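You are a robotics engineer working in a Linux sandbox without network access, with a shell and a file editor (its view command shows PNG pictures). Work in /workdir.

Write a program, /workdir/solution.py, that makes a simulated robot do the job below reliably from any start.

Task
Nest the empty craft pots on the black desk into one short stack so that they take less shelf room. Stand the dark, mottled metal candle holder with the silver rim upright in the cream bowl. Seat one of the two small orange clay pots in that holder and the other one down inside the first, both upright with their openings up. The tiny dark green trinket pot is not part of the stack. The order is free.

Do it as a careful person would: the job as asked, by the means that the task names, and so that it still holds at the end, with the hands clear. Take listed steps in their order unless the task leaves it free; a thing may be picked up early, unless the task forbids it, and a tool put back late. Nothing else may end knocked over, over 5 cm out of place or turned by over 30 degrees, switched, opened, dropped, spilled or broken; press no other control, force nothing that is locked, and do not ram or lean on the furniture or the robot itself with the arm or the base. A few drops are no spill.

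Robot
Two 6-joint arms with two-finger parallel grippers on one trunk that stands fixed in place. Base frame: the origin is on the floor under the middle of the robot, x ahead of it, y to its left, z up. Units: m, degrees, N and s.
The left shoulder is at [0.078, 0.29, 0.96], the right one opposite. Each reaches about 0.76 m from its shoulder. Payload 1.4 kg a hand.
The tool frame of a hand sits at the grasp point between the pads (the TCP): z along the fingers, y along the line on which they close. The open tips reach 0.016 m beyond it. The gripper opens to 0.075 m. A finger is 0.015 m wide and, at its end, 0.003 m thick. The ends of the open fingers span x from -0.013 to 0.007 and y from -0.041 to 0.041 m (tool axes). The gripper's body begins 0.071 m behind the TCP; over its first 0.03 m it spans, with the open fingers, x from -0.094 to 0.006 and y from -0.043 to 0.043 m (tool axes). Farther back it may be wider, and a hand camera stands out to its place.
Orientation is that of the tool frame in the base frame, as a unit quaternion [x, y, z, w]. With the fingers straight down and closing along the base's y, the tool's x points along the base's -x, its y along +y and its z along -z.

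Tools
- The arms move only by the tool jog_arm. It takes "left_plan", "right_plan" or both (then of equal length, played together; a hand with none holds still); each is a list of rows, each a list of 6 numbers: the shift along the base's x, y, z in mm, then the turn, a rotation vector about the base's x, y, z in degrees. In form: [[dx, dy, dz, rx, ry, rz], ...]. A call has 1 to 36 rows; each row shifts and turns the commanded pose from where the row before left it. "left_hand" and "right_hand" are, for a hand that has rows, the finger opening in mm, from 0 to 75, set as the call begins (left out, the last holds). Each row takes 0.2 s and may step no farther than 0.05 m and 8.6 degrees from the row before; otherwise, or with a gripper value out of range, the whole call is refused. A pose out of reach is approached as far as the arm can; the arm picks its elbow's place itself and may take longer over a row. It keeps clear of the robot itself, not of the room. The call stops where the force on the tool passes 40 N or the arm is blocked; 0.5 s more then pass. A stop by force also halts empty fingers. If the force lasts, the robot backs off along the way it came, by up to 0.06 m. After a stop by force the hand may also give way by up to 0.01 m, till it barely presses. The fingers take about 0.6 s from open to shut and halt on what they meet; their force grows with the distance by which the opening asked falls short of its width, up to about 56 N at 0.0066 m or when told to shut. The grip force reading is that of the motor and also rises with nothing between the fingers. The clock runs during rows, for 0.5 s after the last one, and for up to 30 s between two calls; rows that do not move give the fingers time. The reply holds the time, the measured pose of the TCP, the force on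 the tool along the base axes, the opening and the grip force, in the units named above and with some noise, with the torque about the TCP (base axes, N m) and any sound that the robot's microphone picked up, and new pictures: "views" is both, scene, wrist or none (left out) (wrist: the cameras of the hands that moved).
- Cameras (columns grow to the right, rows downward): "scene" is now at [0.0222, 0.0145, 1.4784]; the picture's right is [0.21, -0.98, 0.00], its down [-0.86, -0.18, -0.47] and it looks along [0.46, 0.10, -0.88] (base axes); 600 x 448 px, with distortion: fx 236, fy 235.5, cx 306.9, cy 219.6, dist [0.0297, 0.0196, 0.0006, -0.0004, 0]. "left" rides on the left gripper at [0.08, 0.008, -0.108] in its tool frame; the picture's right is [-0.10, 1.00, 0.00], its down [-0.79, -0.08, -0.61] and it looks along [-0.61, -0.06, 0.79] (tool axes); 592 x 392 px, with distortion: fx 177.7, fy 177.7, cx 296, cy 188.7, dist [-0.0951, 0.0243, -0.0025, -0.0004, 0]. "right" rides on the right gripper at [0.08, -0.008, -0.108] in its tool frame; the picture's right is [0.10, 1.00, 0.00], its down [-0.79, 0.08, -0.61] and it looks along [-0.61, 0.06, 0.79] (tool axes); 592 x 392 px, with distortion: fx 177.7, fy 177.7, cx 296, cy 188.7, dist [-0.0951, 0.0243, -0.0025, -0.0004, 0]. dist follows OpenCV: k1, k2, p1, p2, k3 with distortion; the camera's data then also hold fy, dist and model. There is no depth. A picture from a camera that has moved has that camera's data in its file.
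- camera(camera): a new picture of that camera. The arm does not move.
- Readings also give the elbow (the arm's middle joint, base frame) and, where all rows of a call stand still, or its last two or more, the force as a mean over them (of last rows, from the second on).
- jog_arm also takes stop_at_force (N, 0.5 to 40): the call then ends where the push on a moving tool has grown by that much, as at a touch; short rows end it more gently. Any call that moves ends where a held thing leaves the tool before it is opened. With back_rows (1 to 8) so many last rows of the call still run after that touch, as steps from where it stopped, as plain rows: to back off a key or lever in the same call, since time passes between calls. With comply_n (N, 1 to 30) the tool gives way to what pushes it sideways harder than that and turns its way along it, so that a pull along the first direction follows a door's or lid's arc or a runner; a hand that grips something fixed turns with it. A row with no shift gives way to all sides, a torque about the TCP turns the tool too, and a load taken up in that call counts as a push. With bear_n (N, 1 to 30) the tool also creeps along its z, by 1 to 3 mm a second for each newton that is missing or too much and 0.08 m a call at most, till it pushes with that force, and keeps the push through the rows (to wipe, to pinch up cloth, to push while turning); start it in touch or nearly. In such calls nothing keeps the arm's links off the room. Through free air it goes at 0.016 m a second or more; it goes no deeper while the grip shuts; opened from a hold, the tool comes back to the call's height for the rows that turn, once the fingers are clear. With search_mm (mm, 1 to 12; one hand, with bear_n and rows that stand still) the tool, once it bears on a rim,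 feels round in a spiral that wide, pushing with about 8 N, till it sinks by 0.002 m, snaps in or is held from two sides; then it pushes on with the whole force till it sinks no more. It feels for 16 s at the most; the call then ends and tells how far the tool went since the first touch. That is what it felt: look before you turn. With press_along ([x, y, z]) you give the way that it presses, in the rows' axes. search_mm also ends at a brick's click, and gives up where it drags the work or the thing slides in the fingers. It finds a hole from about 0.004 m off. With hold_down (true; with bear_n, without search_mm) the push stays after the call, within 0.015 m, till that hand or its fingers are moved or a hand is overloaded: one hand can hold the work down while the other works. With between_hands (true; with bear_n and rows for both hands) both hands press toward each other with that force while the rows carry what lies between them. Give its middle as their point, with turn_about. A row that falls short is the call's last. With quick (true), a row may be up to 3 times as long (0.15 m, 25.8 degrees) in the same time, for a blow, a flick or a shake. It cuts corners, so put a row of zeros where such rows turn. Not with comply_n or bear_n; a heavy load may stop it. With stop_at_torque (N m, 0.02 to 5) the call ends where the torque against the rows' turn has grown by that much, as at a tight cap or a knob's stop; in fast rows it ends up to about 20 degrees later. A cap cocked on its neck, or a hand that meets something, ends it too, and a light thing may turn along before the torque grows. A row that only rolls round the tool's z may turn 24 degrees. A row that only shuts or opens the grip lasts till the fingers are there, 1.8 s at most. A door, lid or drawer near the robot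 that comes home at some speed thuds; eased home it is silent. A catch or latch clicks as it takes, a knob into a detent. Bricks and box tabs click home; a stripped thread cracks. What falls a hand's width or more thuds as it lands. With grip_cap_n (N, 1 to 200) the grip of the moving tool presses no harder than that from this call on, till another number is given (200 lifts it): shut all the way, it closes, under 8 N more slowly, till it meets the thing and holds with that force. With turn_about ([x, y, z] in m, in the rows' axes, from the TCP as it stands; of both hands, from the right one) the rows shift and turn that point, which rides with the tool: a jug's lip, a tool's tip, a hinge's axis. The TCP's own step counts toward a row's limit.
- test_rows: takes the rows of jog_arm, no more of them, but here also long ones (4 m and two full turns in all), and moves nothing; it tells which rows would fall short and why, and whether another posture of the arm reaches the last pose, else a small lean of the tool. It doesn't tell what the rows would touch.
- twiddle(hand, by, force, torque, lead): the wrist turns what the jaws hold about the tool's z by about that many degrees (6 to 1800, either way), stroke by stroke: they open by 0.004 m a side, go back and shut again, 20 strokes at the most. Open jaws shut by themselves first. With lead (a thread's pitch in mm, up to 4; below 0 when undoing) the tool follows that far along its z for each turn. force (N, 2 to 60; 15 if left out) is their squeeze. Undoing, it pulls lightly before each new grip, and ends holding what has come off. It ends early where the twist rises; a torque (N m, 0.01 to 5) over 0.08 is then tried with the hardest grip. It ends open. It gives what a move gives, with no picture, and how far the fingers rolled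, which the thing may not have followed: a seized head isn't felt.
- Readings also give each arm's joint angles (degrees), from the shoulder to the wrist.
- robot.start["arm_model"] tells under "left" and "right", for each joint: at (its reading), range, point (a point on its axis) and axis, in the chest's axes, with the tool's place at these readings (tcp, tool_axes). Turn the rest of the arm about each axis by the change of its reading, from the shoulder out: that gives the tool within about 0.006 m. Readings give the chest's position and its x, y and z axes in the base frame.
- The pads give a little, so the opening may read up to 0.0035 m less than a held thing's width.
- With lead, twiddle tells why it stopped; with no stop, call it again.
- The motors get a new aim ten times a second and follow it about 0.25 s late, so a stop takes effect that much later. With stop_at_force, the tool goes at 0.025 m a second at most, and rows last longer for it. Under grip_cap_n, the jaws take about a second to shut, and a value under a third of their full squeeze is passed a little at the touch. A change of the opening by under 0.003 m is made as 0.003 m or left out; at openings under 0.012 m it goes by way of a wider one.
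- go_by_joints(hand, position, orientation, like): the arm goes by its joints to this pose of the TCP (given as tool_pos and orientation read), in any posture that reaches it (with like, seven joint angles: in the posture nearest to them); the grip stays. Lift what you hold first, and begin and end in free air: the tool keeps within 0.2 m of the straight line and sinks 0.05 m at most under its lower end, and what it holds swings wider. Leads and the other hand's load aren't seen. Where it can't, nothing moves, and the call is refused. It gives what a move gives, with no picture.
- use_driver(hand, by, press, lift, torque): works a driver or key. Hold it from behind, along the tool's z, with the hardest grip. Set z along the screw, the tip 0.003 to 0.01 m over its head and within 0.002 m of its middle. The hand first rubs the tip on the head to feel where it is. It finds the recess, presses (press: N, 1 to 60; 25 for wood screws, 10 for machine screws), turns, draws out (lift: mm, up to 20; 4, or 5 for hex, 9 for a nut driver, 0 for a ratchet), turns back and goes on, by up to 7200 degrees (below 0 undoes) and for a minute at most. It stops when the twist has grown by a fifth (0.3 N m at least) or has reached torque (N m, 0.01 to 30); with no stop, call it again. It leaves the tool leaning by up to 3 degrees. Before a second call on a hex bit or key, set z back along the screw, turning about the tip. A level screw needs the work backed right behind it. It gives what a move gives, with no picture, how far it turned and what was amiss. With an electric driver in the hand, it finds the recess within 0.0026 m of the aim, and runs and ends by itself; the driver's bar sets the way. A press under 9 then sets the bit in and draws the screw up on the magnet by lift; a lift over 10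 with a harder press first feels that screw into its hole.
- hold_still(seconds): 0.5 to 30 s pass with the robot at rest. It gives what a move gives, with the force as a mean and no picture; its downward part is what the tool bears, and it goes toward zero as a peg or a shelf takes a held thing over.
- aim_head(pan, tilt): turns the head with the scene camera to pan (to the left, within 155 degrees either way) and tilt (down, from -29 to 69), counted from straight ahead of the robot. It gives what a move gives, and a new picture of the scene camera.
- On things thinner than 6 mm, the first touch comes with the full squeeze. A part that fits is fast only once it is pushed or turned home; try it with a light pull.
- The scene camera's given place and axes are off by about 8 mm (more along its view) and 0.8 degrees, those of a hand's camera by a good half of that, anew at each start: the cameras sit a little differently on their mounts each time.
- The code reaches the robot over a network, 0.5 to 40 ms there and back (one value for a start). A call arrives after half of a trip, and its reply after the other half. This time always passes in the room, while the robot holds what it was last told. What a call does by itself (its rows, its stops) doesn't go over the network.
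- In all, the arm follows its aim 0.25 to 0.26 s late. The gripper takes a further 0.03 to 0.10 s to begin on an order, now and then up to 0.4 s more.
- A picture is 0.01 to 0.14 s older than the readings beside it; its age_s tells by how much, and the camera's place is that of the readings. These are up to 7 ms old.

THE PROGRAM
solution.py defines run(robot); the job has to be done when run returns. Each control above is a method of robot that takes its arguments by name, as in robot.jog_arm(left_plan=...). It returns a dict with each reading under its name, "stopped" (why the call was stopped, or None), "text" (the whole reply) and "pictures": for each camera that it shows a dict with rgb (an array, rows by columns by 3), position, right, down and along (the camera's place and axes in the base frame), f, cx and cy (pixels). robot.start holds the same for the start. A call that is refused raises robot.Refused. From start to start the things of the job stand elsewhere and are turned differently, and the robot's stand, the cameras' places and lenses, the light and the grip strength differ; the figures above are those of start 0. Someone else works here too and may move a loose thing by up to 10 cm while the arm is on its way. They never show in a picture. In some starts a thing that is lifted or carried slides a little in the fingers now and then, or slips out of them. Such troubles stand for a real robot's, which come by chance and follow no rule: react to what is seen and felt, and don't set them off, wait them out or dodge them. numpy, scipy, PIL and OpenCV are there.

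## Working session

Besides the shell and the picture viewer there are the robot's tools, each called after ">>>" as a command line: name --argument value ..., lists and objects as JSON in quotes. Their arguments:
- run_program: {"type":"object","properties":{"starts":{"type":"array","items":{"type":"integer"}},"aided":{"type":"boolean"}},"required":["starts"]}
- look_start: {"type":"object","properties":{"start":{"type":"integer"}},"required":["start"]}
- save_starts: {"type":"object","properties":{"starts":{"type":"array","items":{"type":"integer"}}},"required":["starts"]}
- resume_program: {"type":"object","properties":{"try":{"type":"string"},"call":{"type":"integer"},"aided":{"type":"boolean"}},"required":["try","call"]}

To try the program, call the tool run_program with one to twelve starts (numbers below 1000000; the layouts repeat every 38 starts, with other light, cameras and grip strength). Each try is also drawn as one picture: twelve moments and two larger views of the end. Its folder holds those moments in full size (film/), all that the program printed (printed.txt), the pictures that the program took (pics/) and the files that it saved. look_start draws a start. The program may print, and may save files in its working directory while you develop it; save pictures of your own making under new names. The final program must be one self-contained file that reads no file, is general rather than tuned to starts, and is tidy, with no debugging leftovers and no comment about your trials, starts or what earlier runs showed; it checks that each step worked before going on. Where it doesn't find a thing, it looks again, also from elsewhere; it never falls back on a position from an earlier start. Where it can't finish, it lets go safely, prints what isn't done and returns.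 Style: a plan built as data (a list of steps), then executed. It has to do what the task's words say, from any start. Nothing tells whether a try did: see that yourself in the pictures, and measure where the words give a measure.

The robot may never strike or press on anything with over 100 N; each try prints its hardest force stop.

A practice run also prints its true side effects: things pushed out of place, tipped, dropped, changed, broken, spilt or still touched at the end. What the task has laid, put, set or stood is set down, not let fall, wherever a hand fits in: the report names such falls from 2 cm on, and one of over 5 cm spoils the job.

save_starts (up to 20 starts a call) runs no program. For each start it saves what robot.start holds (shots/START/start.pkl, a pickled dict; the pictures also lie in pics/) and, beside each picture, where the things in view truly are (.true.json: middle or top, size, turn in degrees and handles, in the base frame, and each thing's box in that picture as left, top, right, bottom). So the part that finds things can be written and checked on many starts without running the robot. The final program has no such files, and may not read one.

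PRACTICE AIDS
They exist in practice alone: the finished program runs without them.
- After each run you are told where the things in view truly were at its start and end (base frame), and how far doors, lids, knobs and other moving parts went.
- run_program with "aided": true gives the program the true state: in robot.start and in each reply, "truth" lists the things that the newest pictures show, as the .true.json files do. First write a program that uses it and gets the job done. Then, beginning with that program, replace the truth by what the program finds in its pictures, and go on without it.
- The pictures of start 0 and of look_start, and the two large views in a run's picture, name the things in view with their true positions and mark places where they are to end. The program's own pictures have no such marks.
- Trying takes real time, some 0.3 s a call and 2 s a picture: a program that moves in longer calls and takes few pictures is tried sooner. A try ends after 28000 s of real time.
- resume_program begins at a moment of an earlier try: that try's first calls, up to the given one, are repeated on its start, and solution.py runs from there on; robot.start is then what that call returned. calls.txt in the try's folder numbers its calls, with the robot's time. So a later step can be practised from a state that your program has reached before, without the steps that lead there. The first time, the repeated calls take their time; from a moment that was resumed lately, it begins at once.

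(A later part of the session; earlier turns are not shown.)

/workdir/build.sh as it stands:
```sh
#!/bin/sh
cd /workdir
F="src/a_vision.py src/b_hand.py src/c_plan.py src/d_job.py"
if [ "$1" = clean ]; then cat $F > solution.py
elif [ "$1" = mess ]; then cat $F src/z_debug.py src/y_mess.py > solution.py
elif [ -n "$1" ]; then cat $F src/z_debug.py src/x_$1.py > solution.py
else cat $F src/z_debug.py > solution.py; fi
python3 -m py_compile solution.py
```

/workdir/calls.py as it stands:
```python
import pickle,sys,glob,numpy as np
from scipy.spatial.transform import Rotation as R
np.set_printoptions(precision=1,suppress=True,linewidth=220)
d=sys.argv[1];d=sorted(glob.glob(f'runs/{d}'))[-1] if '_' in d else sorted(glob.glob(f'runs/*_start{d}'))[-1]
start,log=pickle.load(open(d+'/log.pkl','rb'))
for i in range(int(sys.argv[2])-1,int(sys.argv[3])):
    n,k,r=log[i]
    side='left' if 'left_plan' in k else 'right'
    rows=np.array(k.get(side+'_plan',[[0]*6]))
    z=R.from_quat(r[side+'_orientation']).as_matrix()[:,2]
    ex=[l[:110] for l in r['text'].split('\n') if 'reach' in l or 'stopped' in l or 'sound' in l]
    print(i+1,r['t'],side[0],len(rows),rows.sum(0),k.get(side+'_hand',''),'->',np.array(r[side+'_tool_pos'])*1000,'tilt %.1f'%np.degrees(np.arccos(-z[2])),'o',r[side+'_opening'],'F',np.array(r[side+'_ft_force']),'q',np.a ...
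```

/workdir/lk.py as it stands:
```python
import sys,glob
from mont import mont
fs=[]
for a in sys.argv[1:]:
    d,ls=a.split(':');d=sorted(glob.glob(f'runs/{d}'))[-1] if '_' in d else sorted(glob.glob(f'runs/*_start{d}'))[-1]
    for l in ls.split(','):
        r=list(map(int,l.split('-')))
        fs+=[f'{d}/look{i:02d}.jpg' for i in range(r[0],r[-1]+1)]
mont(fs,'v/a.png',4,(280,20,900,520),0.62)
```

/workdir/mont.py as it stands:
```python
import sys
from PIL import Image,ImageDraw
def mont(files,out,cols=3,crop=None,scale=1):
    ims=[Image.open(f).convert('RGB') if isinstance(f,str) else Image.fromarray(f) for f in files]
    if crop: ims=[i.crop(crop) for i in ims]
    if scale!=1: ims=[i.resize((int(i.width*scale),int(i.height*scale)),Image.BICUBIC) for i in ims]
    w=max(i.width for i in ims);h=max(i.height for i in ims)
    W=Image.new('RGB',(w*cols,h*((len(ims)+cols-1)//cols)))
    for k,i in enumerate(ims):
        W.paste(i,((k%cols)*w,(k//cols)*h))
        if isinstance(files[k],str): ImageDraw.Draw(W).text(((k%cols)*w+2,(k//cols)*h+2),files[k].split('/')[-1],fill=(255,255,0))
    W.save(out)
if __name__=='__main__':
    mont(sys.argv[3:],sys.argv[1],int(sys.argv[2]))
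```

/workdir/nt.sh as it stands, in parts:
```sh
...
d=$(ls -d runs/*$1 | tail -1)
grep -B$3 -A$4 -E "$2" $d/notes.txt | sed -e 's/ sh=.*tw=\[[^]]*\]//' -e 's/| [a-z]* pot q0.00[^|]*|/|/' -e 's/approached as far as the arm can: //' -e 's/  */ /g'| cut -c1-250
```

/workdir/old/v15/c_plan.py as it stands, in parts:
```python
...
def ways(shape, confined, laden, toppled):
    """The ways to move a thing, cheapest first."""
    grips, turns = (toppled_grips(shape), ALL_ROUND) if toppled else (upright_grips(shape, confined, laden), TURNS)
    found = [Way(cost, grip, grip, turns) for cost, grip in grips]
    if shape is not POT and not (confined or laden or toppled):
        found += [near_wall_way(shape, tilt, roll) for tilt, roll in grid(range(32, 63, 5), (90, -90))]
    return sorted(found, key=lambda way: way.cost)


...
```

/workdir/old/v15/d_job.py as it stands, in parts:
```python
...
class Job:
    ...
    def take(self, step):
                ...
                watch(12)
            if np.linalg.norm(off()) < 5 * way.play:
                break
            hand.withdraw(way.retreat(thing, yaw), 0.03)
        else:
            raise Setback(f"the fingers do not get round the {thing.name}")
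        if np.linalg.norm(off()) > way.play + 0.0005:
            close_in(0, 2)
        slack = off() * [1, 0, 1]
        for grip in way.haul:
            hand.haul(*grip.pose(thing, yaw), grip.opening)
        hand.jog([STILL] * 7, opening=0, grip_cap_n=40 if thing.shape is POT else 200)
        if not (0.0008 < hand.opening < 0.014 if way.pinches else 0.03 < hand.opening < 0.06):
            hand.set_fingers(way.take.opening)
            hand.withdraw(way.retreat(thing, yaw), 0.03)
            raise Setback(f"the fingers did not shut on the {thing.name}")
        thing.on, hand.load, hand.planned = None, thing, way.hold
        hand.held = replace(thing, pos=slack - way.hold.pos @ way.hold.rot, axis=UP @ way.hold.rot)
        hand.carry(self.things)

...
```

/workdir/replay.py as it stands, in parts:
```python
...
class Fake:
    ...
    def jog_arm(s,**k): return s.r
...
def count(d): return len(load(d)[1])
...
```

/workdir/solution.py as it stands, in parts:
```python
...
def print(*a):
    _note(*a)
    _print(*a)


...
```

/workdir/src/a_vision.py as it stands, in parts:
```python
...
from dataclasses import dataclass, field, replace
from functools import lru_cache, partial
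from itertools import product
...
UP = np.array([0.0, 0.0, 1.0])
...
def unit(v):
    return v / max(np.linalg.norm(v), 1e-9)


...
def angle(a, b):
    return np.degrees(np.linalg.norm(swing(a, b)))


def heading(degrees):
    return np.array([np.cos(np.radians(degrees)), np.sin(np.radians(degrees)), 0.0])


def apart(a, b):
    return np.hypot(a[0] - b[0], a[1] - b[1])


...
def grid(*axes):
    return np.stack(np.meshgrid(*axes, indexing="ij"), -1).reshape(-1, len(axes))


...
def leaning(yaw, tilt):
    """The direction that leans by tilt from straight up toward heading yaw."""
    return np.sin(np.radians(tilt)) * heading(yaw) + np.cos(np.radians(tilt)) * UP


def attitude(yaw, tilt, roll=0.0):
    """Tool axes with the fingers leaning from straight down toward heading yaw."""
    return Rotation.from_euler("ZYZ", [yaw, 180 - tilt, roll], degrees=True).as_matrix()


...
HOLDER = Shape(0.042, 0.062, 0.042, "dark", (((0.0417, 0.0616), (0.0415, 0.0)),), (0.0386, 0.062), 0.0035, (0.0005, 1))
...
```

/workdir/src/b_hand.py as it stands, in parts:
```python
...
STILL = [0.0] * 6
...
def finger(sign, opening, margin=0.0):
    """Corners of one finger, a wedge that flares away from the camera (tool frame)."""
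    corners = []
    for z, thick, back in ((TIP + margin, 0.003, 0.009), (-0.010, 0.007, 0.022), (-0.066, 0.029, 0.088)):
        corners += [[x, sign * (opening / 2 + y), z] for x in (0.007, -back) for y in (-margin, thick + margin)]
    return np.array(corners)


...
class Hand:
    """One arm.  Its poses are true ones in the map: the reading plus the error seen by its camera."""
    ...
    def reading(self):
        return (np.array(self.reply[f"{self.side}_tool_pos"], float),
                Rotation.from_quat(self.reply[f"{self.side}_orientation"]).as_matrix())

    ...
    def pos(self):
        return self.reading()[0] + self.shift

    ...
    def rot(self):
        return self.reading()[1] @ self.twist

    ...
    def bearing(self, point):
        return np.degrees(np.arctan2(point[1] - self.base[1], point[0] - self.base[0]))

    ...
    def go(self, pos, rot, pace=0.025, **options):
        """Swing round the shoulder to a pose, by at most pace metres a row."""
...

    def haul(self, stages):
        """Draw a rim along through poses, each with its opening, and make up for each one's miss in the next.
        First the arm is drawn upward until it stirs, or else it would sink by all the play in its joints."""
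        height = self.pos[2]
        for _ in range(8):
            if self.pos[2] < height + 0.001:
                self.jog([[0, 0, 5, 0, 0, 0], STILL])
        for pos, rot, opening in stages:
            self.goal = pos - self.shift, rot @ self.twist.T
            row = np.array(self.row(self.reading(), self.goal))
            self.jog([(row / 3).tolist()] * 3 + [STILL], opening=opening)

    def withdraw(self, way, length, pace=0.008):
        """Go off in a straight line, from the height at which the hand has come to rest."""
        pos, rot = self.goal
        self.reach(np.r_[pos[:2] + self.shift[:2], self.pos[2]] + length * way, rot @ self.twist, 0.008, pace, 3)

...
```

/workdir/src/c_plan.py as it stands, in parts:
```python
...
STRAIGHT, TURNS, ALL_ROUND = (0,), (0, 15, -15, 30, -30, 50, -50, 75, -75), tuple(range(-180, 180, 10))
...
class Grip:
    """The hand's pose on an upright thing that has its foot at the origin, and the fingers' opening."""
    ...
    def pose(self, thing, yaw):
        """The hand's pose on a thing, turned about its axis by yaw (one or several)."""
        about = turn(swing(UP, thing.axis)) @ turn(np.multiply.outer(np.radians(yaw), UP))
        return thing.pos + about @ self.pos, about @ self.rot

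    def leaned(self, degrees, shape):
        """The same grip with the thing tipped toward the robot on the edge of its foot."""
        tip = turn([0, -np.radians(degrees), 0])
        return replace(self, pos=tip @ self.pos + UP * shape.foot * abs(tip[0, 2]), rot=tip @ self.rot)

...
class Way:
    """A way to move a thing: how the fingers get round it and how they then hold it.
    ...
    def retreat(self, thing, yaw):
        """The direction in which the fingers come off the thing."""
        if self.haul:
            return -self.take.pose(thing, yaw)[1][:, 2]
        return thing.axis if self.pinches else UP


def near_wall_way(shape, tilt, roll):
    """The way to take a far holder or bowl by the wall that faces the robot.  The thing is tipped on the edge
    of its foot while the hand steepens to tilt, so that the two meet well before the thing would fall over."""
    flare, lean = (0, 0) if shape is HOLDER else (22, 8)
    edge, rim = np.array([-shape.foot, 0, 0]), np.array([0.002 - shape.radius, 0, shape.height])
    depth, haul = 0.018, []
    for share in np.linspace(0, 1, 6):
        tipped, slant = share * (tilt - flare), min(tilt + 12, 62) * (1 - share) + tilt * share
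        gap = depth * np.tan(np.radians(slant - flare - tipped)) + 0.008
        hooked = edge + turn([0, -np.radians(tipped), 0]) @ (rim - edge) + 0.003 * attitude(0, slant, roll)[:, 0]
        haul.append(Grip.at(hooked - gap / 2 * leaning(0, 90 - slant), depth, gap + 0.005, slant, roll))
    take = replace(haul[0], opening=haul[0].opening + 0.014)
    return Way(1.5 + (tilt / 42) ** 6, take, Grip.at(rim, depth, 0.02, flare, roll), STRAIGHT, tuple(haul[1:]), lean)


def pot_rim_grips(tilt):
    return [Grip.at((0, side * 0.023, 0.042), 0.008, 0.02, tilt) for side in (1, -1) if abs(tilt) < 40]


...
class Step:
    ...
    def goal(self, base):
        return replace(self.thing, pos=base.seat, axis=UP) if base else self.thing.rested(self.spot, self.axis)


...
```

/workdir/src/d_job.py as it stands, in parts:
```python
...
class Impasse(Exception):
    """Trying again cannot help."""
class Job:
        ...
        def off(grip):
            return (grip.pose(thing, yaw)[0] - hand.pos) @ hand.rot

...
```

```bash
cd /workdir && grep -E "^L0[0-9]|^L1[0-9]" runs/036_start276/notes.txt | awk '$4 ~ /z=0.7[78]/' | cut -c1-150; cat > probe.py <<'E'
import numpy as np
from scipy.spatial.transform import Rotation
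np.set_printoptions(precision=0, suppress=True)
def run(robot):
    r = robot.start
    side = "left" if r["left_tool_pos"][2] < r["right_tool_pos"][2] else "right"
    base = np.array([0.06, 0.3 if side == "left" else -0.3, 0])
    p0 = np.array(r[side + "_tool_pos"])
    out = (p0 - base) * [1, 1, 0]; out /= np.linalg.norm(out)
    lat = np.cross([0, 0, 1], out); F = np.array([out, lat, [0, 0, 1]])
    at = []
    def do(n, dx, dz, dt, still=1, o=None, **k):
        if o is not None: k[side + "_hand"] = o
        rows = [list(np.r_[out * dx + [0, 0, dz], -lat * dt] / max(n, 1))] * n + [[0] * 6] * still
        r = robot.jog_arm(**{side + "_plan": rows}, views="wrist", **k)
        z = Rotation.from_quat(r[side + "_orientation"]).as_matrix()[:, 2]
        T = [t for t in r.get("truth", []) if "holder" in t["name"]]
        if T and not at: at.append(np.array(T[0]["centre"]))
        print((n, dx, dz, dt, o), "hand", F @ (r[side + "_tool_pos"] - p0) * 1000, "t%.0f o%.0f g%.0f el%.0f" % (np.degrees(np.arccos(-z[2])), r[side + "_opening"] * 1000, r[side + "_finger_force"], r[side + "_joint angles"][3]),
              *([F @ (T[0]["centre"] - at[0]) * 1000, "%dd" % T[0]["tilt"]] if T else []), (r["stopped"] or "")[:60], "OOR" * ("out of reach" in r["text"]))
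    do(0, 0, 0, 0)
    script(do)
E
cp probe.py solution.py; cat >> solution.py <<'E'
def script(do):
    do(0, 0, 0, 0, 8, 0, grip_cap_n=5)
    do(0, 0, 0, 0, 8)
    do(4, -12, 0, -4)
    do(4, -12, 0, -4)
    do(4, -12, 0, -4)
    do(0, 0, 0, 0, 6, 0, grip_cap_n=200)
    do(8, 0, 60, 0)
E
```

```text
L11 c46 r z=0.778 o=57.5 miss=[2 0 5] sh=[20  0  6] tw=[-2.5 -2.2 -2.3] | holder q0.98 [796 -23   0] 0d e[29 -1  0] 0d n1
```

>>> resume_program --try "025_start246" --call 25 --aided true

```text
start 246: the program ran to its end; ended at 80 s after 8 calls; force stops 0; side effects: votive is still touched; picture: runs/037_start246/film.png
truly, at the start (base frame, m): votive holder middle [0.78, -0.193, 0.771], turned -55.0 degrees; sorting bowl middle [0.676, 0.144, 0.762], turned 44.0 degrees; small clay pot middle [0.605, -0.068, 0.763], turned -28.0 degrees; small clay pot middle [0.528, 0.008, 0.763], turned 67.0 degrees; trinket pot lid middle [0.571, 0.25, 0.781], turned -45.0 degrees; trinket pot middle [0.571, 0.25, 0.757], turned -45.0 degrees
truly, at the end (base frame, m): votive holder middle [0.739, -0.194, 0.809], turned -55.0 degrees; sorting bowl middle [0.676, 0.144, 0.762], turned 44.0 degrees; small clay pot middle [0.605, -0.068, 0.763], turned -28.0 degrees; small clay pot middle [0.528, 0.008, 0.763], turned 67.0 degrees; trinket pot lid middle [0.571, 0.25, 0.781], turned -45.0 degrees
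(0, 0, 0, 0, None) hand [-0.  0. -0.] t47 o60 g0 el43 [0. 0. 0.] 0d  
(0, 0, 0, 0, 0) hand [-1. -1. -2.] t46 o8 g6 el44 [ 4.  9. 19.] 48d  
(0, 0, 0, 0, None) hand [-1. -1. -2.] t46 o8 g6 el44 [ 4.  9. 19.] 48d  
(4, -12, 0, -4, None) hand [-8. -0. -3.] t45 o8 g6 el45 [-2.  7. 19.] 49d  
(4, -12, 0, -4, None) hand [-19.  -0.  -3.] t41 o8 g7 el44 [-13.   5.  19.] 49d  
(4, -12, 0, -4, None) hand [-31.  -2.  -1.] t37 o8 g7 el44 [-25.   4.  19.] 47d  
(0, 0, 0, 0, 0) hand [-31.  -2.  -1.] t37 o8 g8 el44 [-25.   4.  19.] 47d  
(8, 0, 60, 0, None) hand [-48.  -1.  29.] t32 o6 g59 el40 [-41.   5.  38.] 34d
```

>>> resume_program --try "036_start269" --call 58 --aided true

```text
start 269: the program ran to its end; ended at 136 s after 8 calls; force stops 0; side effects: none; picture: runs/038_start269/film.png
truly, at the start (base frame, m): votive holder middle [0.82, -0.186, 0.771], turned -154.0 degrees; sorting bowl middle [0.684, -0.001, 0.762], turned 141.0 degrees; small clay pot middle [0.605, -0.156, 0.763], turned -22.0 degrees; small clay pot middle [0.637, 0.136, 0.763], turned -99.0 degrees
truly, at the end (base frame, m): votive holder middle [0.836, -0.182, 0.771], turned -149.0 degrees; sorting bowl middle [0.684, -0.001, 0.762], turned 141.0 degrees; small clay pot middle [0.605, -0.156, 0.763], turned -22.0 degrees; small clay pot middle [0.391, 0.057, 0.763], turned -117.0 degrees
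(0, 0, 0, 0, None) hand [0. 0. 0.] t57 o57 g0 el29 [0. 0. 0.] 0d  
(0, 0, 0, 0, 0) hand [ 7. -0. 23.] t60 o0 g0 el28 [13.  2.  0.] 0d  
(0, 0, 0, 0, None) hand [ 7. -0. 23.] t60 o0 g0 el28 [13.  2.  0.] 0d  
(4, -12, 0, -4, None) hand [-11.   0.  -1.] t54 o0 g0 el33 [13.  2.  0.] 0d  
(4, -12, 0, -4, None) hand [-22.   0.   4.] t50 o0 g0 el37 [13.  2.  0.] 0d  
(4, -12, 0, -4, None) hand [-35.   0.   2.] t46 o0 g0 el39 [13.  2.  0.] 0d  
(0, 0, 0, 0, 0) hand [-35.   0.   2.] t46 o0 g0 el39 [13.  2.  0.] 0d  
(8, 0, 60, 0, None) hand [-37.   0.  56.] t45 o0 g0 el36 [13.  2.  0.] 0d
```

```bash
cd /workdir && cp probe.py solution.py; cat >> solution.py <<'E'
def script(do):
    do(2, 0, -8, 0, 2, 42)
    do(4, -12, 0, -3, 1, 32)
    do(5, -15, 0, -5, 1, 0, grip_cap_n=5)
    do(4, -12, 0, -4)
    do(0, 0, 0, 0, 8, 0, grip_cap_n=200)
    do(8, 0, 60, 0)
E
```

```text
(no output)
```

>>> resume_program --try "036_start269" --call 58 --aided true

```text
start 269: the program ran to its end; ended at 130 s after 7 calls; force stops 0; side effects: votive tipped; votive is still touched; picture: runs/039_start269/film.png
truly, at the start (base frame, m): votive holder middle [0.82, -0.186, 0.771], turned -154.0 degrees; sorting bowl middle [0.684, -0.001, 0.762], turned 141.0 degrees; small clay pot middle [0.605, -0.156, 0.763], turned -22.0 degrees; small clay pot middle [0.637, 0.136, 0.763], turned -99.0 degrees
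truly, at the end (base frame, m): votive holder middle [0.781, -0.19, 0.815], turned -142.0 degrees; sorting bowl middle [0.684, -0.001, 0.762], turned 141.0 degrees; small clay pot middle [0.605, -0.156, 0.763], turned -22.0 degrees; small clay pot middle [0.391, 0.057, 0.763], turned -117.0 degrees
(0, 0, 0, 0, None) hand [0. 0. 0.] t57 o57 g0 el29 [0. 0. 0.] 0d  
(2, 0, -8, 0, 42) hand [ 5.  1. 10.] t59 o42 g0 el26 [0. 0. 0.] 0d  
(4, -12, 0, -3, 32) hand [-5.  0. 10.] t57 o32 g0 el36 [-8.  2.  0.] 0d  
(5, -15, 0, -5, 0) hand [-16.   0.  15.] t53 o13 g4 el39 [-14.   2.  14.] 24d  
(4, -12, 0, -4, None) hand [-32.  -0.   6.] t48 o2 g8 el41 [-28.   2.  20.] 50d  
(0, 0, 0, 0, 0) hand [-32.  -0.   6.] t48 o2 g60 el41 [-28.   2.  20.] 50d  
(8, 0, 60, 0, None) hand [-46.  -0.  36.] t43 o2 g60 el40 [-42.   2.  44.] 45d
```

>>> resume_program --try "036_start276" --call 46 --aided true

```text
start 276: the program ran to its end; ended at 157 s after 7 calls; force stops 0; side effects: votive tipped; votive is still touched; picture: runs/040_start276/film.png
truly, at the start (base frame, m): votive holder middle [0.767, -0.022, 0.771], turned 58.0 degrees; sorting bowl middle [0.753, 0.193, 0.762], turned 138.0 degrees; small clay pot middle [0.636, 0.021, 0.763], turned 133.0 degrees; small clay pot middle [0.617, 0.223, 0.763], turned -125.0 degrees
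truly, at the end (base frame, m): votive holder middle [0.717, -0.048, 0.818], turned 44.0 degrees; sorting bowl middle [0.753, 0.193, 0.762], turned 138.0 degrees; small clay pot middle [0.636, 0.021, 0.763], turned 133.0 degrees; small clay pot middle [0.622, 0.302, 0.763], turned -123.0 degrees; trinket pot lid middle [0.617, 0.405, 0.781], turned -45.0 degrees
(0, 0, 0, 0, None) hand [ 0.  0. -0.] t56 o58 g0 el38 [0. 0. 0.] 0d  
(2, 0, -8, 0, 42) hand [ 4. -0.  5.] t58 o42 g0 el38 [ 1. -2.  0.] 0d  
(4, -12, 0, -3, 32) hand [-1.  0.  8.] t58 o32 g0 el42 [ -2. -13.   7.] 11d  
(5, -15, 0, -5, 0) hand [-24.   1.  -9.] t50 o7 g2 el46 [-36.  -7.  19.] 56d  
(4, -12, 0, -4, None) hand [-33.   1.  -7.] t47 o6 g7 el47 [-42.  -7.  19.] 52d  
(0, 0, 0, 0, 0) hand [-33.   1.  -7.] t47 o6 g56 el47 [-42.  -7.  19.] 52d  
(8, 0, 60, 0, None) hand [-48.   2.  26.] t42 o6 g56 el49 [-56.  -6.  47.] 47d
```

>>> resume_program --try "036_start285" --call 26 --aided true

```text
start 285: the program ran to its end; ended at 83 s after 7 calls; force stops 0; side effects: votive tipped; votive is still touched; picture: runs/041_start285/film.png
truly, at the start (base frame, m): votive holder middle [0.806, -0.137, 0.771], turned 166.0 degrees; sorting bowl middle [0.743, 0.191, 0.762], turned 172.0 degrees; small clay pot middle [0.582, -0.067, 0.763], turned 158.0 degrees; small clay pot middle [0.547, 0.057, 0.763], turned 115.0 degrees; trinket pot lid middle [0.568, 0.357, 0.781], turned -45.0 degrees; trinket pot middle [0.568, 0.357, 0.757], turned -45.0 degrees
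truly, at the end (base frame, m): votive holder middle [0.751, -0.14, 0.82], turned 175.0 degrees; sorting bowl middle [0.743, 0.191, 0.762], turned 172.0 degrees; small clay pot middle [0.582, -0.067, 0.763], turned 158.0 degrees; small clay pot middle [0.547, 0.057, 0.763], turned 115.0 degrees; trinket pot lid middle [0.568, 0.357, 0.781], turned -45.0 degrees; trinket pot middle [0.568, 0.357, 0.757], turned -45.0 degrees
(0, 0, 0, 0, None) hand [0. 0. 0.] t60 o57 g0 el42 [0. 0. 0.] 0d  
(2, 0, -8, 0, 42) hand [ 2. -0. -1.] t60 o42 g0 el41 [2. 1. 0.] 0d  
(4, -12, 0, -3, 32) hand [-3. -1.  3.] t60 o32 g1 el45 [ 1. 16.  9.] 14d  
(5, -15, 0, -5, 0) hand [-24.  -1. -12.] t53 o8 g13 el49 [-32.  12.  21.] 54d  
(4, -12, 0, -4, None) hand [-35.  -0. -12.] t49 o8 g8 el50 [-42.  10.  19.] 52d  
(0, 0, 0, 0, 0) hand [-34.  -0. -12.] t49 o7 g56 el50 [-42.  10.  19.] 51d  
(8, 0, 60, 0, None) hand [-47.  -2.  22.] t44 o7 g56 el50 [-54.   9.  49.] 47d
```

```bash
cd /workdir && awk '/== holder/{n++} n==1' runs/036_start240/notes.txt | head -14 | sed 's/approached as far as the arm can: //' | cut -c1-170; grep calib runs/036_start240/notes.txt runs/036_start269/notes.txt; python3 calls.py 036_start240 38 52 | cut -c1-200 | sed 's/  */ /g'; python3 lk.py 036_start240:9-12 036_start269:8-11
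```

```text
== holder None right [-48.   4.  45.]
L09 c38 r z=0.884 o=56.6 miss=[ 2  3 -6] sh=[16 17 18] tw=[-4.9 -1.  -1. ] | holder q0.96 [ 837 -143    0] 0d e[34 17  0] 0d n2
L10 c40 r z=0.889 o=60.5 miss=[ -5   1 -19] sh=[16 17 18] tw=[-4.8 -1.  -1. ] | holder q0.87 [ 835 -143    0] 0d e[32 17  0] 0d n1
L11 c44 r z=0.819 o=60.5 miss=[ 0 -1  0] sh=[18 18 17] tw=[-4.9 -1.  -1. ] | holder q0.92 [ 836 -143    0] 0d e[33 17  0] 0d n2
L12 c50 r z=0.779 o=60.5 miss=[1 0 1] sh=[17 17 15] tw=[-5.  -1.1 -1.2] | holder q0.84 [ 840 -141    0] 0d e[26 19  0] 0d n1
   H o=60 miss=[-1  0 -1] tilt 62/62
   H o=60 miss=[-1  1  2] tilt 62/62
   H o=60 miss=[-2  1  3] tilt 62/62
   H o=60 miss=[-3  1  7] tilt 61/62
   H o=34 miss=[ 2  1 10] tilt 60/60 thing [0 0 0] 0d
   H o=26 miss=[ 0 -1  0] tilt 58/58 thing [0 0 0] 0d
   H o=22 miss=[-1  1 -5] tilt 56/56 thing [0 0 0] 0d
   H o=17 miss=[ 1  1 -3] tilt 54/54 thing [0 0 0] 0d
   H o=12 miss=[0 1 3] tilt 52/52 thing [0 0 0] 0d
runs/036_start240/notes.txt:calibrate left 0.93 [-3.  -0.2  4.2]
runs/036_start240/notes.txt:calibrate right 0.96 [2.5 2.3 2.8]
runs/036_start269/notes.txt:calibrate left 0.94 [ 3.8 -1.  -1.8]
runs/036_start269/notes.txt:calibrate right 0.97 [-2.5 -3.5  3.5]
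38 133.7 r 1 [0. 0. 0. 0. 0. 0.] -> [ 704.5 -180.2 865.6] tilt 60.6 o 0.0566 F [-5.6 -1.2 1.7] q [ 54.9 79.9 -15. 80.5] []
39 135.2 r 3 [45.2 7.4 -8.5 -3.6 3.1 -1.4] 60.853076376233965 -> [ 756.4 -171.5 870.9] tilt 58.6 o 0.0605 F [-1.2 -0.5 2. ] q [66.9 52.6 2. 84.6] []
40 135.9 r 1 [0. 0. 0. 0. 0. 0.] -> [ 756.4 -171.5 870.8] tilt 58.6 o 0.0605 F [-0.3 0.5 2.3] q [66.9 52.6 2. 84.6] []
41 137.9 r 7 [ -2.5 0.2 -50. -0. -0.1 0. ] -> [ 752.4 -171.4 815.3] tilt 57.5 o 0.0605 F [3.7 0.5 1.5] q [72.3 54.2 -3.9 84.7] []
42 138.9 r 2 [ -3. 1.2 -11.6 -0.1 0.2 0.6] -> [ 750.3 -170.9 804.9] tilt 57.6 o 0.0605 F [ 0.5 -0.9 1.5] q [73. 55.2 -5.6 84.6] []
43 139.8 r 2 [-1.4 0.9 -3.1 0. 0.4 0.5] -> [ 748.6 -169. 801.8] tilt 57.3 o 0.0605 F [-0.7 0.3 1.7] q [73.3 55.2 -5.6 84. ] []
44 140.5 r 1 [0. 0. 0. 0. 0. 0.] -> [ 748.6 -168.9 801.8] tilt 57.3 o 0.0605 F [-1. 0.1 0.9] q [73.3 55.2 -5.6 83.9] []
45 142.0 r 4 [ 0.1 -0.6 -24.1 -0. 0.1 0. ] -> [ 744.4 -170.1 769.6] tilt 56.0 o 0.0605 F [-5.3 -1.1 1.9] q [76.9 54.4 -7.2 83.9] []
46 142.9 r 2 [ 4.1 -0.4 7. 0.3 -1. -0.3] -> [ 749.5 -169.9 777.2] tilt 57.1 o 0.0605 F [-2.6 -0.2 1.2] q [77.1 53.1 -7.1 84. ] []
47 144.2 r 4 [ 21.6 4.4 -11.7 -0. -0. 0. ] -> [ 767.8 -166.3 750.2] tilt 55.5 o 0.0608 F [11.1 1.2 -3.4] q [90.5 29.9 4.4 84.1] []
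48 145.2 r 2 [ 2.1 0.1 11.8 0.2 -1.2 -0.3] -> [ 773.4 -166.1 768.7] tilt 58.4 o 0.0605 F [ 9.9 0.9 -3.3] q [88.2 32.7 0.9 84. ] []
49 146.1 r 2 [-2.6 -0. -2.8 -0. 1.2 -0.3] -> [ 769.8 -166.1 764.3] tilt 57.4 o 0.0605 F [ 1.9 0.2 -2.8] q [87.2 35. 0.6 84.3] []
50 146.8 r 1 [0. 0. 0. 0. 0. 0.] -> [ 769.8 -166.1 764.3] tilt 57.4 o 0.0605 F [ 2.4 -0.4 -2.2] q [87.2 35. 0.6 84.3] []
51 147.8 r 2 [ 4.3 1.9 1.8 0.2 0.2 -0. ] -> [ 770.8 -165.3 756.8] tilt 55.2 o 0.0605 F [11.4 0.7 -4. ] q [91.7 25.7 7.6 84.3] []
52 148.8 r 2 [ 3.7 0.9 9.6 0.3 -1.5 0. ] -> [ 779. -164.1 783.2] tilt 59.3 o 0.0605 F [ 3.9 -0.2 -1.4] q [88.3 30. 2.5 84.3] []
```

View /workdir/v/a.png

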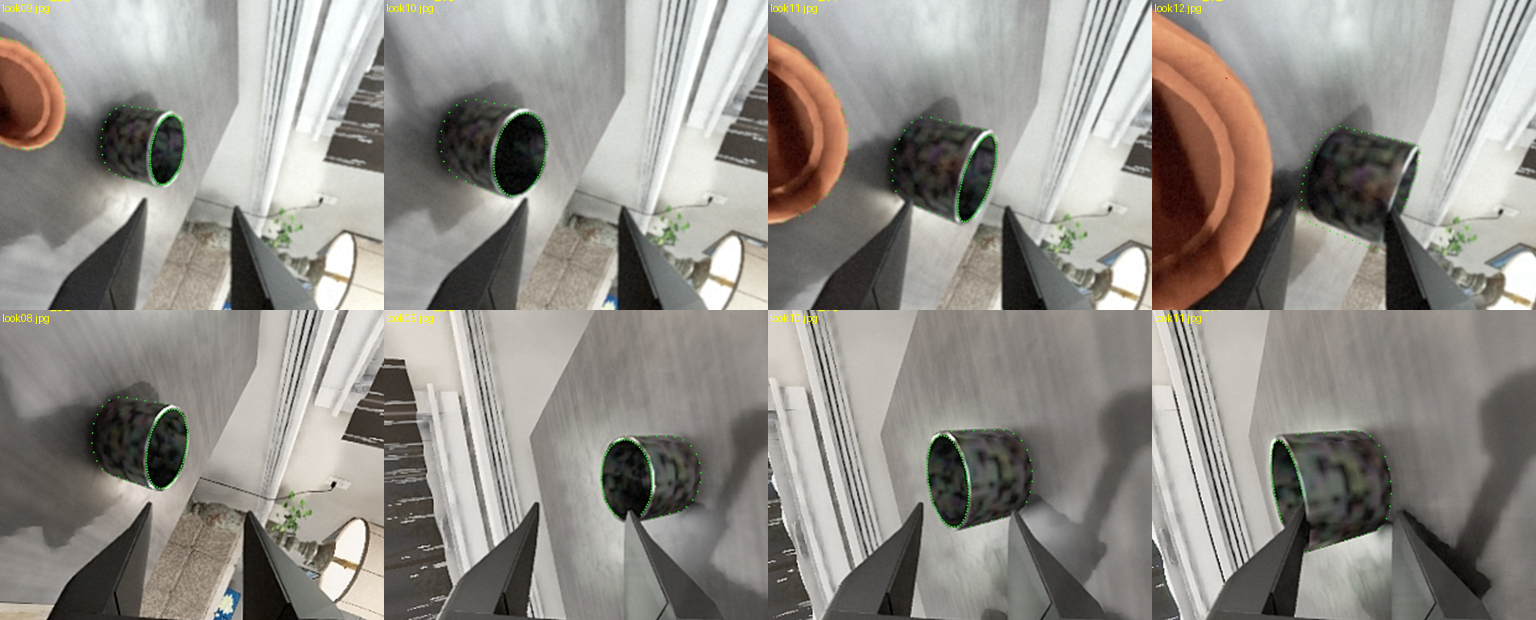

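```bash
cd /workdir && cp old/v15/b_hand.py old/v15/c_plan.py old/v15/d_job.py src/ && python3 - <<'E'
def sub(f,a,b):
    s=open(f).read(); assert s.count(a)==1,(f,a,s.count(a)); open(f,'w').write(s.replace(a,b))
B,C,D='src/b_hand.py','src/c_plan.py','src/d_job.py'
s=open(B).read()
a=s.index('    def haul(');b=s.index('    def withdraw(')
open(B,'w').write(s[:a]+s[b:])
sub('src/a_vision.py','from functools import lru_cache, partial','from functools import lru_cache')
s=open(C).read()
a=s.index('def near_wall_way(');b=s.index('def pot_rim_grips(')
s=s[:a]+'''def near_wall_way(shape, tilt, roll):
    """The way to take a far holder or bowl by the wall that faces the robot.  The upper finger is set on the rim.
    Then the hand draws back and steepens under a gentle squeeze, which keeps the wall from falling over."""
    flare, lean = (0, 0) if shape is HOLDER else (22, 8)
    askew, tipped = np.radians(tilt - flare), 0.75 * (tilt - flare)
    rim = np.array([0.002 - shape.radius, 0, shape.height]) + 0.008 * attitude(0, tilt, roll)[:, 0]
    depth = min(0.018, 0.031 / np.tan(askew))
    gap = depth * np.tan(askew) + 0.008
    take = Grip.at(rim - gap / 2 * leaning(0, 90 - tilt), depth, gap + 0.019, tilt, roll)
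    hold = Grip.at(rim, 0.022, 0.02, flare, roll)
    drawn = hold.leaned(tipped, shape)
    haul = (Grip(take.pos - [0.008, 0, 0.008], take.rot, gap + 0.003),
            Grip(drawn.pos - [shape.foot * (1 - np.cos(np.radians(tipped))), 0, 0], drawn.rot, 0.0))
    return Way(1.5 + (tilt / 53) ** 6, take, hold, STRAIGHT, haul, lean)


'''+s[b:]
open(C,'w').write(s)
sub(C,'grid(range(32, 63, 5), (90, -90))','grid(range(39, 65, 5), (90, -90))')
sub(C,'''            return -self.take.pose(thing, yaw)[1][:, 2]
''','''            return -unit(2 * self.hold.pose(thing, yaw)[1][:, 2] + self.take.pose(thing, yaw)[1][:, 2])
''')
sub(D,'''        slack = off() * [1, 0, 1]
        for grip in way.haul:
            hand.haul(*grip.pose(thing, yaw), grip.opening)
''','''        slack = off() * [1, 0, 1] * (not way.haul)
        for grip in way.haul:
            hand.go(*grip.pose(thing, yaw), 0.006, opening=grip.opening, grip_cap_n=5)
''')
E
cat > src/x_haul.py <<'E'


# ---- practice only: log the truth during the haul, and stop once the far thing is set down
_jog, _check = Hand.jog, Job.check
_st = dict(on=False, done=False, n=0)


def _x_jog(self, rows, **options):
    if options.get("grip_cap_n") == 5 and not _st["on"]:
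        _jog(self, [STILL], views="wrist")
        T = [x for x in self.reply.get("truth", []) if x["name"] in ("votive holder", "sorting bowl")]
        x = min(T, key=lambda x: apart(x["centre"], self.pos))
        _st.update(on=True, done=True, at=np.array(x["centre"]), name=x["name"], line=f"el{self.reply[self.side + '_joint angles'][3]:.0f}", n=_st["n"] + 1)
    if not _st["on"]:
        return _jog(self, rows, **options)
    try:
        _jog(self, rows, **options, views="wrist")
    except Setback:
        _st["on"] = False
        print("haul", _st["line"])
        raise
    out = heading(self.bearing(self.pos))
    F = np.array([out, np.cross(UP, out), UP])
    T = [x for x in self.reply.get("truth", []) if x["name"] == _st["name"]]
    mm = lambda v: ",".join(map(str, np.round(F @ v * 1000).astype(int)))
    _st["line"] += f" | o{self.opening * 1000:.0f} m{mm(self.reading()[0] - self.goal[0])} t{angle(self.rot[:, 2], -UP):.0f}"
    if T:
        _st["line"] += f" > {mm(np.array(T[0]['centre']) - _st['at'])} {T[0]['tilt']}d"
    if options.get("grip_cap_n") == 200:
        _st["on"] = False
        print("haul R=%.3f" % apart(_st["at"], self.base), "cam%+d" % np.sign(F[1] @ self.rot[:, 0]), _st["line"])


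def _x_check(self, step):
    _check(self, step)
    if _st["done"]:
        raise Impasse("practice: stopped after the haul")


Hand.jog, Job.check = _x_jog, _x_check
ROUNDS = 5
E
./build.sh haul; python3 - <<'E'
import solution as S, numpy as np
for shape in (S.HOLDER,S.BOWL):
  for t in (39,49,59,64):
    w=S.near_wall_way(shape,t,90)
    lo=S.finger(1,w.take.opening)@w.take.rot.T+w.take.pos,S.finger(-1,w.take.opening)@w.take.rot.T+w.take.pos
    print(t,*[f"{np.round(g.pos[[0,1,2]]*1000).astype(int)} o{g.opening*1000:.0f} t{S.angle(g.rot[:,2],-S.UP):.0f}" for g in (w.take,*w.haul)],'tips',*[np.round(l[0,[0,2]]*1000) for l in lo])
E
```

```text
39 [-48   9  53] o42 t39 [-56   9  45] o26 t39 [-68   9  50] o0 t29 tips [-21.  54.] [-54.  28.]
49 [-48   9  50] o48 t49 [-56   9  42] o32 t49 [-74   9  46] o0 t37 tips [-20.  57.] [-51.  21.]
59 [-48   9  45] o57 t59 [-56   9  37] o41 t59 [-80   9  42] o0 t44 tips [-20.  61.] [-49.  12.]
64 [-49   9  45] o58 t64 [-57   9  37] o42 t64 [-82   9  39] o0 t48 tips [-22.  64.] [-48.  12.]
39 [-66   9  37] o33 t39 [-74   9  29] o17 t39 [-68   9  33] o0 t35 tips [-43.  35.] [-69.  15.]
49 [-66   9  35] o36 t49 [-74   9  27] o20 t49 [-72   9  30] o0 t42 tips [-42.  38.] [-66.  11.]
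59 [-66   9  33] o41 t59 [-74   9  25] o25 t59 [-76   9  27] o0 t50 tips [-42.  42.] [-63.   7.]
64 [-66   9  31] o43 t64 [-74   9  23] o27 t64 [-77   9  25] o0 t54 tips [-42.  44.] [-61.   5.]
```

>>> run_program --starts '[246,240,269,285,276,277,279,241]' --aided true

```text
start 246: the program ran to its end; ended at 121 s after 58 calls; force stops 0; side effects: none; picture: runs/042_start246/film.png
truly, at the start (base frame, m): votive holder middle [0.78, -0.193, 0.771], turned -55.0 degrees; sorting bowl middle [0.676, 0.144, 0.762], turned 44.0 degrees; small clay pot middle [0.605, -0.068, 0.763], turned -28.0 degrees; small clay pot middle [0.528, 0.008, 0.763], turned 67.0 degrees; trinket pot lid middle [0.571, 0.25, 0.781], turned -45.0 degrees; trinket pot middle [0.571, 0.25, 0.757], turned -45.0 degrees
truly, at the end (base frame, m): votive holder middle [0.383, 0.011, 0.771], turned -21.0 degrees; sorting bowl middle [0.676, 0.144, 0.762], turned 44.0 degrees; small clay pot middle [0.605, -0.068, 0.763], turned -28.0 degrees; small clay pot middle [0.528, 0.008, 0.763], turned 67.0 degrees; trinket pot lid middle [0.571, 0.25, 0.781], turned -45.0 degrees
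plan 18s: holder>[38  2] r54N; pot>holder l27R; pot>pot r37; holder>bowl l42R
haul R=0.728 cam-1 el60 | o36 m8,0,8 t56 > -1,-1,0 1d | o4 m1,0,-3 t40 > -33,1,18 42d | o4 m1,0,-4 t40 > -33,1,18 43d
Not done: practice: stopped after the haul
end tilts [('holder', 0), ('g bowl', 0), ('ay pot', 0), ('ay pot', 0)]

start 240: the program ran to its end; ended at 287 s after 123 calls; force stops 0; side effects: none; picture: runs/042_start240/film.png
truly, at the start (base frame, m): votive holder middle [0.803, -0.16, 0.771], turned -71.0 degrees; sorting bowl middle [0.706, 0.074, 0.762], turned 103.0 degrees; small clay pot middle [0.66, -0.126, 0.763], turned 97.0 degrees; small clay pot middle [0.598, -0.011, 0.763], turned -139.0 degrees; trinket pot lid middle [0.613, 0.207, 0.781], turned -45.0 degrees; trinket pot middle [0.613, 0.207, 0.757], turned -45.0 degrees
truly, at the end (base frame, m): votive holder middle [0.356, 0.006, 0.771], turned -32.0 degrees; sorting bowl middle [0.706, 0.074, 0.762], turned 103.0 degrees; small clay pot middle [0.349, 0.292, 0.763], turned 118.0 degrees; small clay pot middle [0.675, -0.037, 0.763], turned -147.0 degrees
plan 27s: pot>[38 24] r47; holder>[38  2] r64N; pot>holder l12R; pot>pot r52; holder>bowl l62R
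Setback: the pot is not where it was
tumble0 8s pot q1.10 tilt 0 yaw 0 [ 688. -109.  764.] truth ([0.66, -0.126, 0.763], 0)
tumble1 7s pot q1.08 tilt 0 yaw 0 [705. -36. 764.] truth ([0.677, -0.054, 0.763], 0)
plan 27s: pot>[38 30] r52; holder>[38  2] r64N; pot>holder l12R; pot>pot r57; holder>bowl l62R
haul R=0.761 cam-1 el16 | o41 m0,0,0 t62 > 1,5,7 12d | o7 m-13,2,-13 t46 > -47,2,20 51d | o6 m1,1,15 t50 > -33,1,20 52d
Not done: practice: stopped after the haul
end tilts [('holder', 0), ('g bowl', 0), ('ay pot', 0), ('ay pot', 0)]

start 269: the program ran to its end; ended at 231 s after 86 calls; force stops 0; side effects: none; picture: runs/042_start269/film.png
truly, at the start (base frame, m): votive holder middle [0.82, -0.186, 0.771], turned -154.0 degrees; sorting bowl middle [0.684, -0.001, 0.762], turned 141.0 degrees; small clay pot middle [0.605, -0.156, 0.763], turned -22.0 degrees; small clay pot middle [0.637, 0.136, 0.763], turned -99.0 degrees
truly, at the end (base frame, m): votive holder middle [0.395, 0.068, 0.771], turned -113.0 degrees; sorting bowl middle [0.684, -0.001, 0.762], turned 141.0 degrees; small clay pot middle [0.605, -0.156, 0.763], turned -22.0 degrees; small clay pot middle [0.562, 0.126, 0.763], turned -100.0 degrees
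plan 22s: pot>[42  6] l42; holder>[50 -2] r64N; pot>holder r17R; pot>pot r37; holder>bowl r62R
Setback: the pot is not where it was
tumble0 9s pot q1.10 tilt 0 yaw 0 [ 632. -149.  764.] truth ([0.605, -0.156, 0.763], 0)
tumble1 8s pot q1.03 tilt 0 yaw 0 [590. 132. 764.] truth ([0.562, 0.126, 0.763], 0)
plan 27s: holder>[42  6] r64N; pot>holder l22R; pot>pot r32; holder>bowl r62R
haul R=0.769 cam-1 el40 | o42 m7,2,8 t67 > -3,1,0 0d | o2 m8,1,5 t51 > -21,1,20 52d | o2 m8,1,5 t51 > -21,1,20 52d
Not done: practice: stopped after the haul
end tilts [('holder', 0), ('g bowl', 0), ('ay pot', 0), ('ay pot', 0)]

start 285: the program ran to its end; ended at 122 s after 57 calls; force stops 0; side effects: none; picture: runs/042_start285/film.png
truly, at the start (base frame, m): votive holder middle [0.806, -0.137, 0.771], turned 166.0 degrees; sorting bowl middle [0.743, 0.191, 0.762], turned 172.0 degrees; small clay pot middle [0.582, -0.067, 0.763], turned 158.0 degrees; small clay pot middle [0.547, 0.057, 0.763], turned 115.0 degrees; trinket pot lid middle [0.568, 0.357, 0.781], turned -45.0 degrees; trinket pot middle [0.568, 0.357, 0.757], turned -45.0 degrees
truly, at the end (base frame, m): votive holder middle [0.386, 0.012, 0.771], turned -154.0 degrees; sorting bowl middle [0.743, 0.191, 0.762], turned 172.0 degrees; small clay pot middle [0.582, -0.067, 0.763], turned 158.0 degrees; small clay pot middle [0.547, 0.057, 0.763], turned 115.0 degrees; trinket pot lid middle [0.568, 0.357, 0.781], turned -45.0 degrees; trinket pot middle [0.568, 0.357, 0.757], turned -45.0 degrees
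plan 25s: holder>[38  0] r59N; pot>holder l27R; pot>pot r32; holder>bowl l57R
haul R=0.764 cam-1 el51 | o43 m5,4,8 t67 > -3,1,0 0d | o3 m4,1,0 t49 > -33,3,20 49d | o2 m4,1,0 t49 > -33,3,20 49d
Not done: practice: stopped after the haul
end tilts [('holder', 0), ('g bowl', 0), ('ay pot', 0), ('ay pot', 0)]

start 276: the program ran to its end; ended at 178 s after 90 calls; force stops 0; side effects: none; picture: runs/042_start276/film.png
truly, at the start (base frame, m): votive holder middle [0.767, -0.022, 0.771], turned 58.0 degrees; sorting bowl middle [0.753, 0.193, 0.762], turned 138.0 degrees; small clay pot middle [0.636, 0.021, 0.763], turned 133.0 degrees; small clay pot middle [0.617, 0.223, 0.763], turned -125.0 degrees
truly, at the end (base frame, m): votive holder middle [0.349, 0.026, 0.771], turned 113.0 degrees; sorting bowl middle [0.753, 0.193, 0.762], turned 138.0 degrees; small clay pot middle [0.636, 0.021, 0.763], turned 133.0 degrees; small clay pot middle [0.36, 0.293, 0.763], turned -120.0 degrees; trinket pot lid middle [0.617, 0.405, 0.781], turned -45.0 degrees; trinket pot middle [0.617, 0.405, 0.757], turned -45.0 degrees
plan 27s: pot>[38 30] l37; holder>[38  2] r64N; pot>holder l12R; pot>pot l52; holder>bowl l62R
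haul R=0.759 cam+1 el48 | o42 m7,0,10 t66 > -1,2,0 0d | o4 m5,3,3 t49 > -26,16,19 54d | o3 m6,3,5 t50 > -24,15,19 52d
Not done: practice: stopped after the haul
end tilts [('holder', 0), ('g bowl', 0), ('ay pot', 0), ('ay pot', 0)]

start 277: the program ran to its end; ended at 118 s after 61 calls; force stops 0; side effects: none; picture: runs/042_start277/film.png
truly, at the start (base frame, m): votive holder middle [0.724, -0.008, 0.771], turned 158.0 degrees; sorting bowl middle [0.551, 0.194, 0.762], turned 127.0 degrees; small clay pot middle [0.54, -0.017, 0.763], turned 15.0 degrees; small clay pot middle [0.401, 0.344, 0.763], turned 114.0 degrees; trinket pot lid middle [0.474, 0.488, 0.781], turned -45.0 degrees; trinket pot middle [0.474, 0.488, 0.757], turned -45.0 degrees
truly, at the end (base frame, m): votive holder middle [0.453, 0.074, 0.771], turned 179.0 degrees; sorting bowl middle [0.551, 0.194, 0.762], turned 127.0 degrees; small clay pot middle [0.54, -0.017, 0.763], turned 15.0 degrees; small clay pot middle [0.401, 0.344, 0.763], turned 114.0 degrees; trinket pot lid middle [0.474, 0.488, 0.781], turned -45.0 degrees; trinket pot middle [0.474, 0.488, 0.757], turned -45.0 degrees
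plan 14s: holder>[44  6] r49N; pot>holder l12R; pot>pot r27; holder>bowl l12R
haul R=0.725 cam-1 el58 | o34 m10,0,8 t57 > 1,0,5 8d | o9 m4,1,-7 t41 > -33,0,19 45d | o9 m4,1,-7 t41 > -33,0,19 45d
Not done: practice: stopped after the haul
end tilts [('holder', 0), ('g bowl', 0), ('ay pot', 0), ('ay pot', 0)]

start 279: the program ran to its end; ended at 110 s after 55 calls; force stops 0; side effects: none; picture: runs/042_start279/film.png
truly, at the start (base frame, m): votive holder middle [0.718, -0.04, 0.771], turned -153.0 degrees; sorting bowl middle [0.598, 0.324, 0.762], turned 139.0 degrees; small clay pot middle [0.423, -0.011, 0.763], turned 6.0 degrees; small clay pot middle [0.389, 0.309, 0.763], turned 50.0 degrees; trinket pot lid middle [0.459, 0.432, 0.781], turned -45.0 degrees; trinket pot middle [0.459, 0.432, 0.757], turned -45.0 degrees
truly, at the end (base frame, m): votive holder middle [0.376, 0.09, 0.771], turned -122.0 degrees; sorting bowl middle [0.598, 0.324, 0.762], turned 139.0 degrees; small clay pot middle [0.423, -0.011, 0.763], turned 6.0 degrees; small clay pot middle [0.389, 0.309, 0.763], turned 50.0 degrees; trinket pot lid middle [0.459, 0.432, 0.781], turned -45.0 degrees; trinket pot middle [0.459, 0.432, 0.757], turned -45.0 degrees
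plan 11s: holder>[38 10] r49N; pot>holder l12R; pot>pot l12; holder>bowl l27R
haul R=0.708 cam-1 el61 | o30 m10,-1,10 t52 > 1,-1,4 5d | o8 m0,0,-2 t37 > -28,-1,18 40d | o8 m0,0,-2 t37 > -28,-1,18 40d
Not done: practice: stopped after the haul
end tilts [('holder', 0), ('g bowl', 0), ('ay pot', 0), ('ay pot', 0)]

start 241: the program ran to its end; ended at 293 s after 124 calls; force stops 0; side effects: none; picture: runs/042_start241/film.png
truly, at the start (base frame, m): votive holder middle [0.718, -0.04, 0.771], turned -153.0 degrees; sorting bowl middle [0.598, 0.324, 0.762], turned 139.0 degrees; small clay pot middle [0.423, -0.011, 0.763], turned 6.0 degrees; small clay pot middle [0.39, 0.309, 0.763], turned 50.0 degrees; trinket pot lid middle [0.46, 0.431, 0.781], turned -45.0 degrees; trinket pot middle [0.46, 0.431, 0.757], turned -45.0 degrees
truly, at the end (base frame, m): votive holder middle [0.376, 0.092, 0.771], turned -107.0 degrees; sorting bowl middle [0.598, 0.324, 0.762], turned 139.0 degrees; small clay pot middle [0.423, -0.011, 0.763], turned 6.0 degrees; small clay pot middle [0.39, 0.309, 0.763], turned 50.0 degrees; trinket pot lid middle [0.46, 0.431, 0.781], turned -45.0 degrees; trinket pot middle [0.46, 0.431, 0.757], turned -45.0 degrees
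plan 13s: holder>[38 10] r49N; pot>holder l12R; pot>pot l12; holder>bowl l27R
  !! call 27 t=67.1 ['stopped in row 4 (right hand): the held thing left the tool; the commanded pose is now the measured one']
haul el56 | o33 m11,0,6 t51 > 1,-5,2 2d
Setback: stopped in row 4 (right hand): the held thing left the tool; the commanded pose is now the measured one
tumble0 6s pot q1.10 tilt 0 yaw 0 [426.   6. 764.] truth ([0.423, -0.011, 0.763], 0)
tumble1 7s pot q1.09 tilt 0 yaw 0 [388. 330. 764.] truth ([0.39, 0.309, 0.763], 0)
plan 11s: holder>[38 10] r49N; pot>holder l12R; pot>pot r17; holder>bowl l27R
Setback: the holder is not where it was
tumble2 8s pot q1.08 tilt 0 yaw 0 [429.   7. 764.] truth ([0.423, -0.011, 0.763], 0)
tumble3 8s pot q1.08 tilt 0 yaw 0 [394. 329. 764.] truth ([0.39, 0.309, 0.763], 0)
plan 3s: holder>[38 10] r42R; pot>holder l12R; pot>pot l17; holder>bowl l22R
Not done: practice: stopped after the haul
end tilts [('holder', 0), ('g bowl', 0), ('ay pot', 0), ('ay pot', 0)]
```

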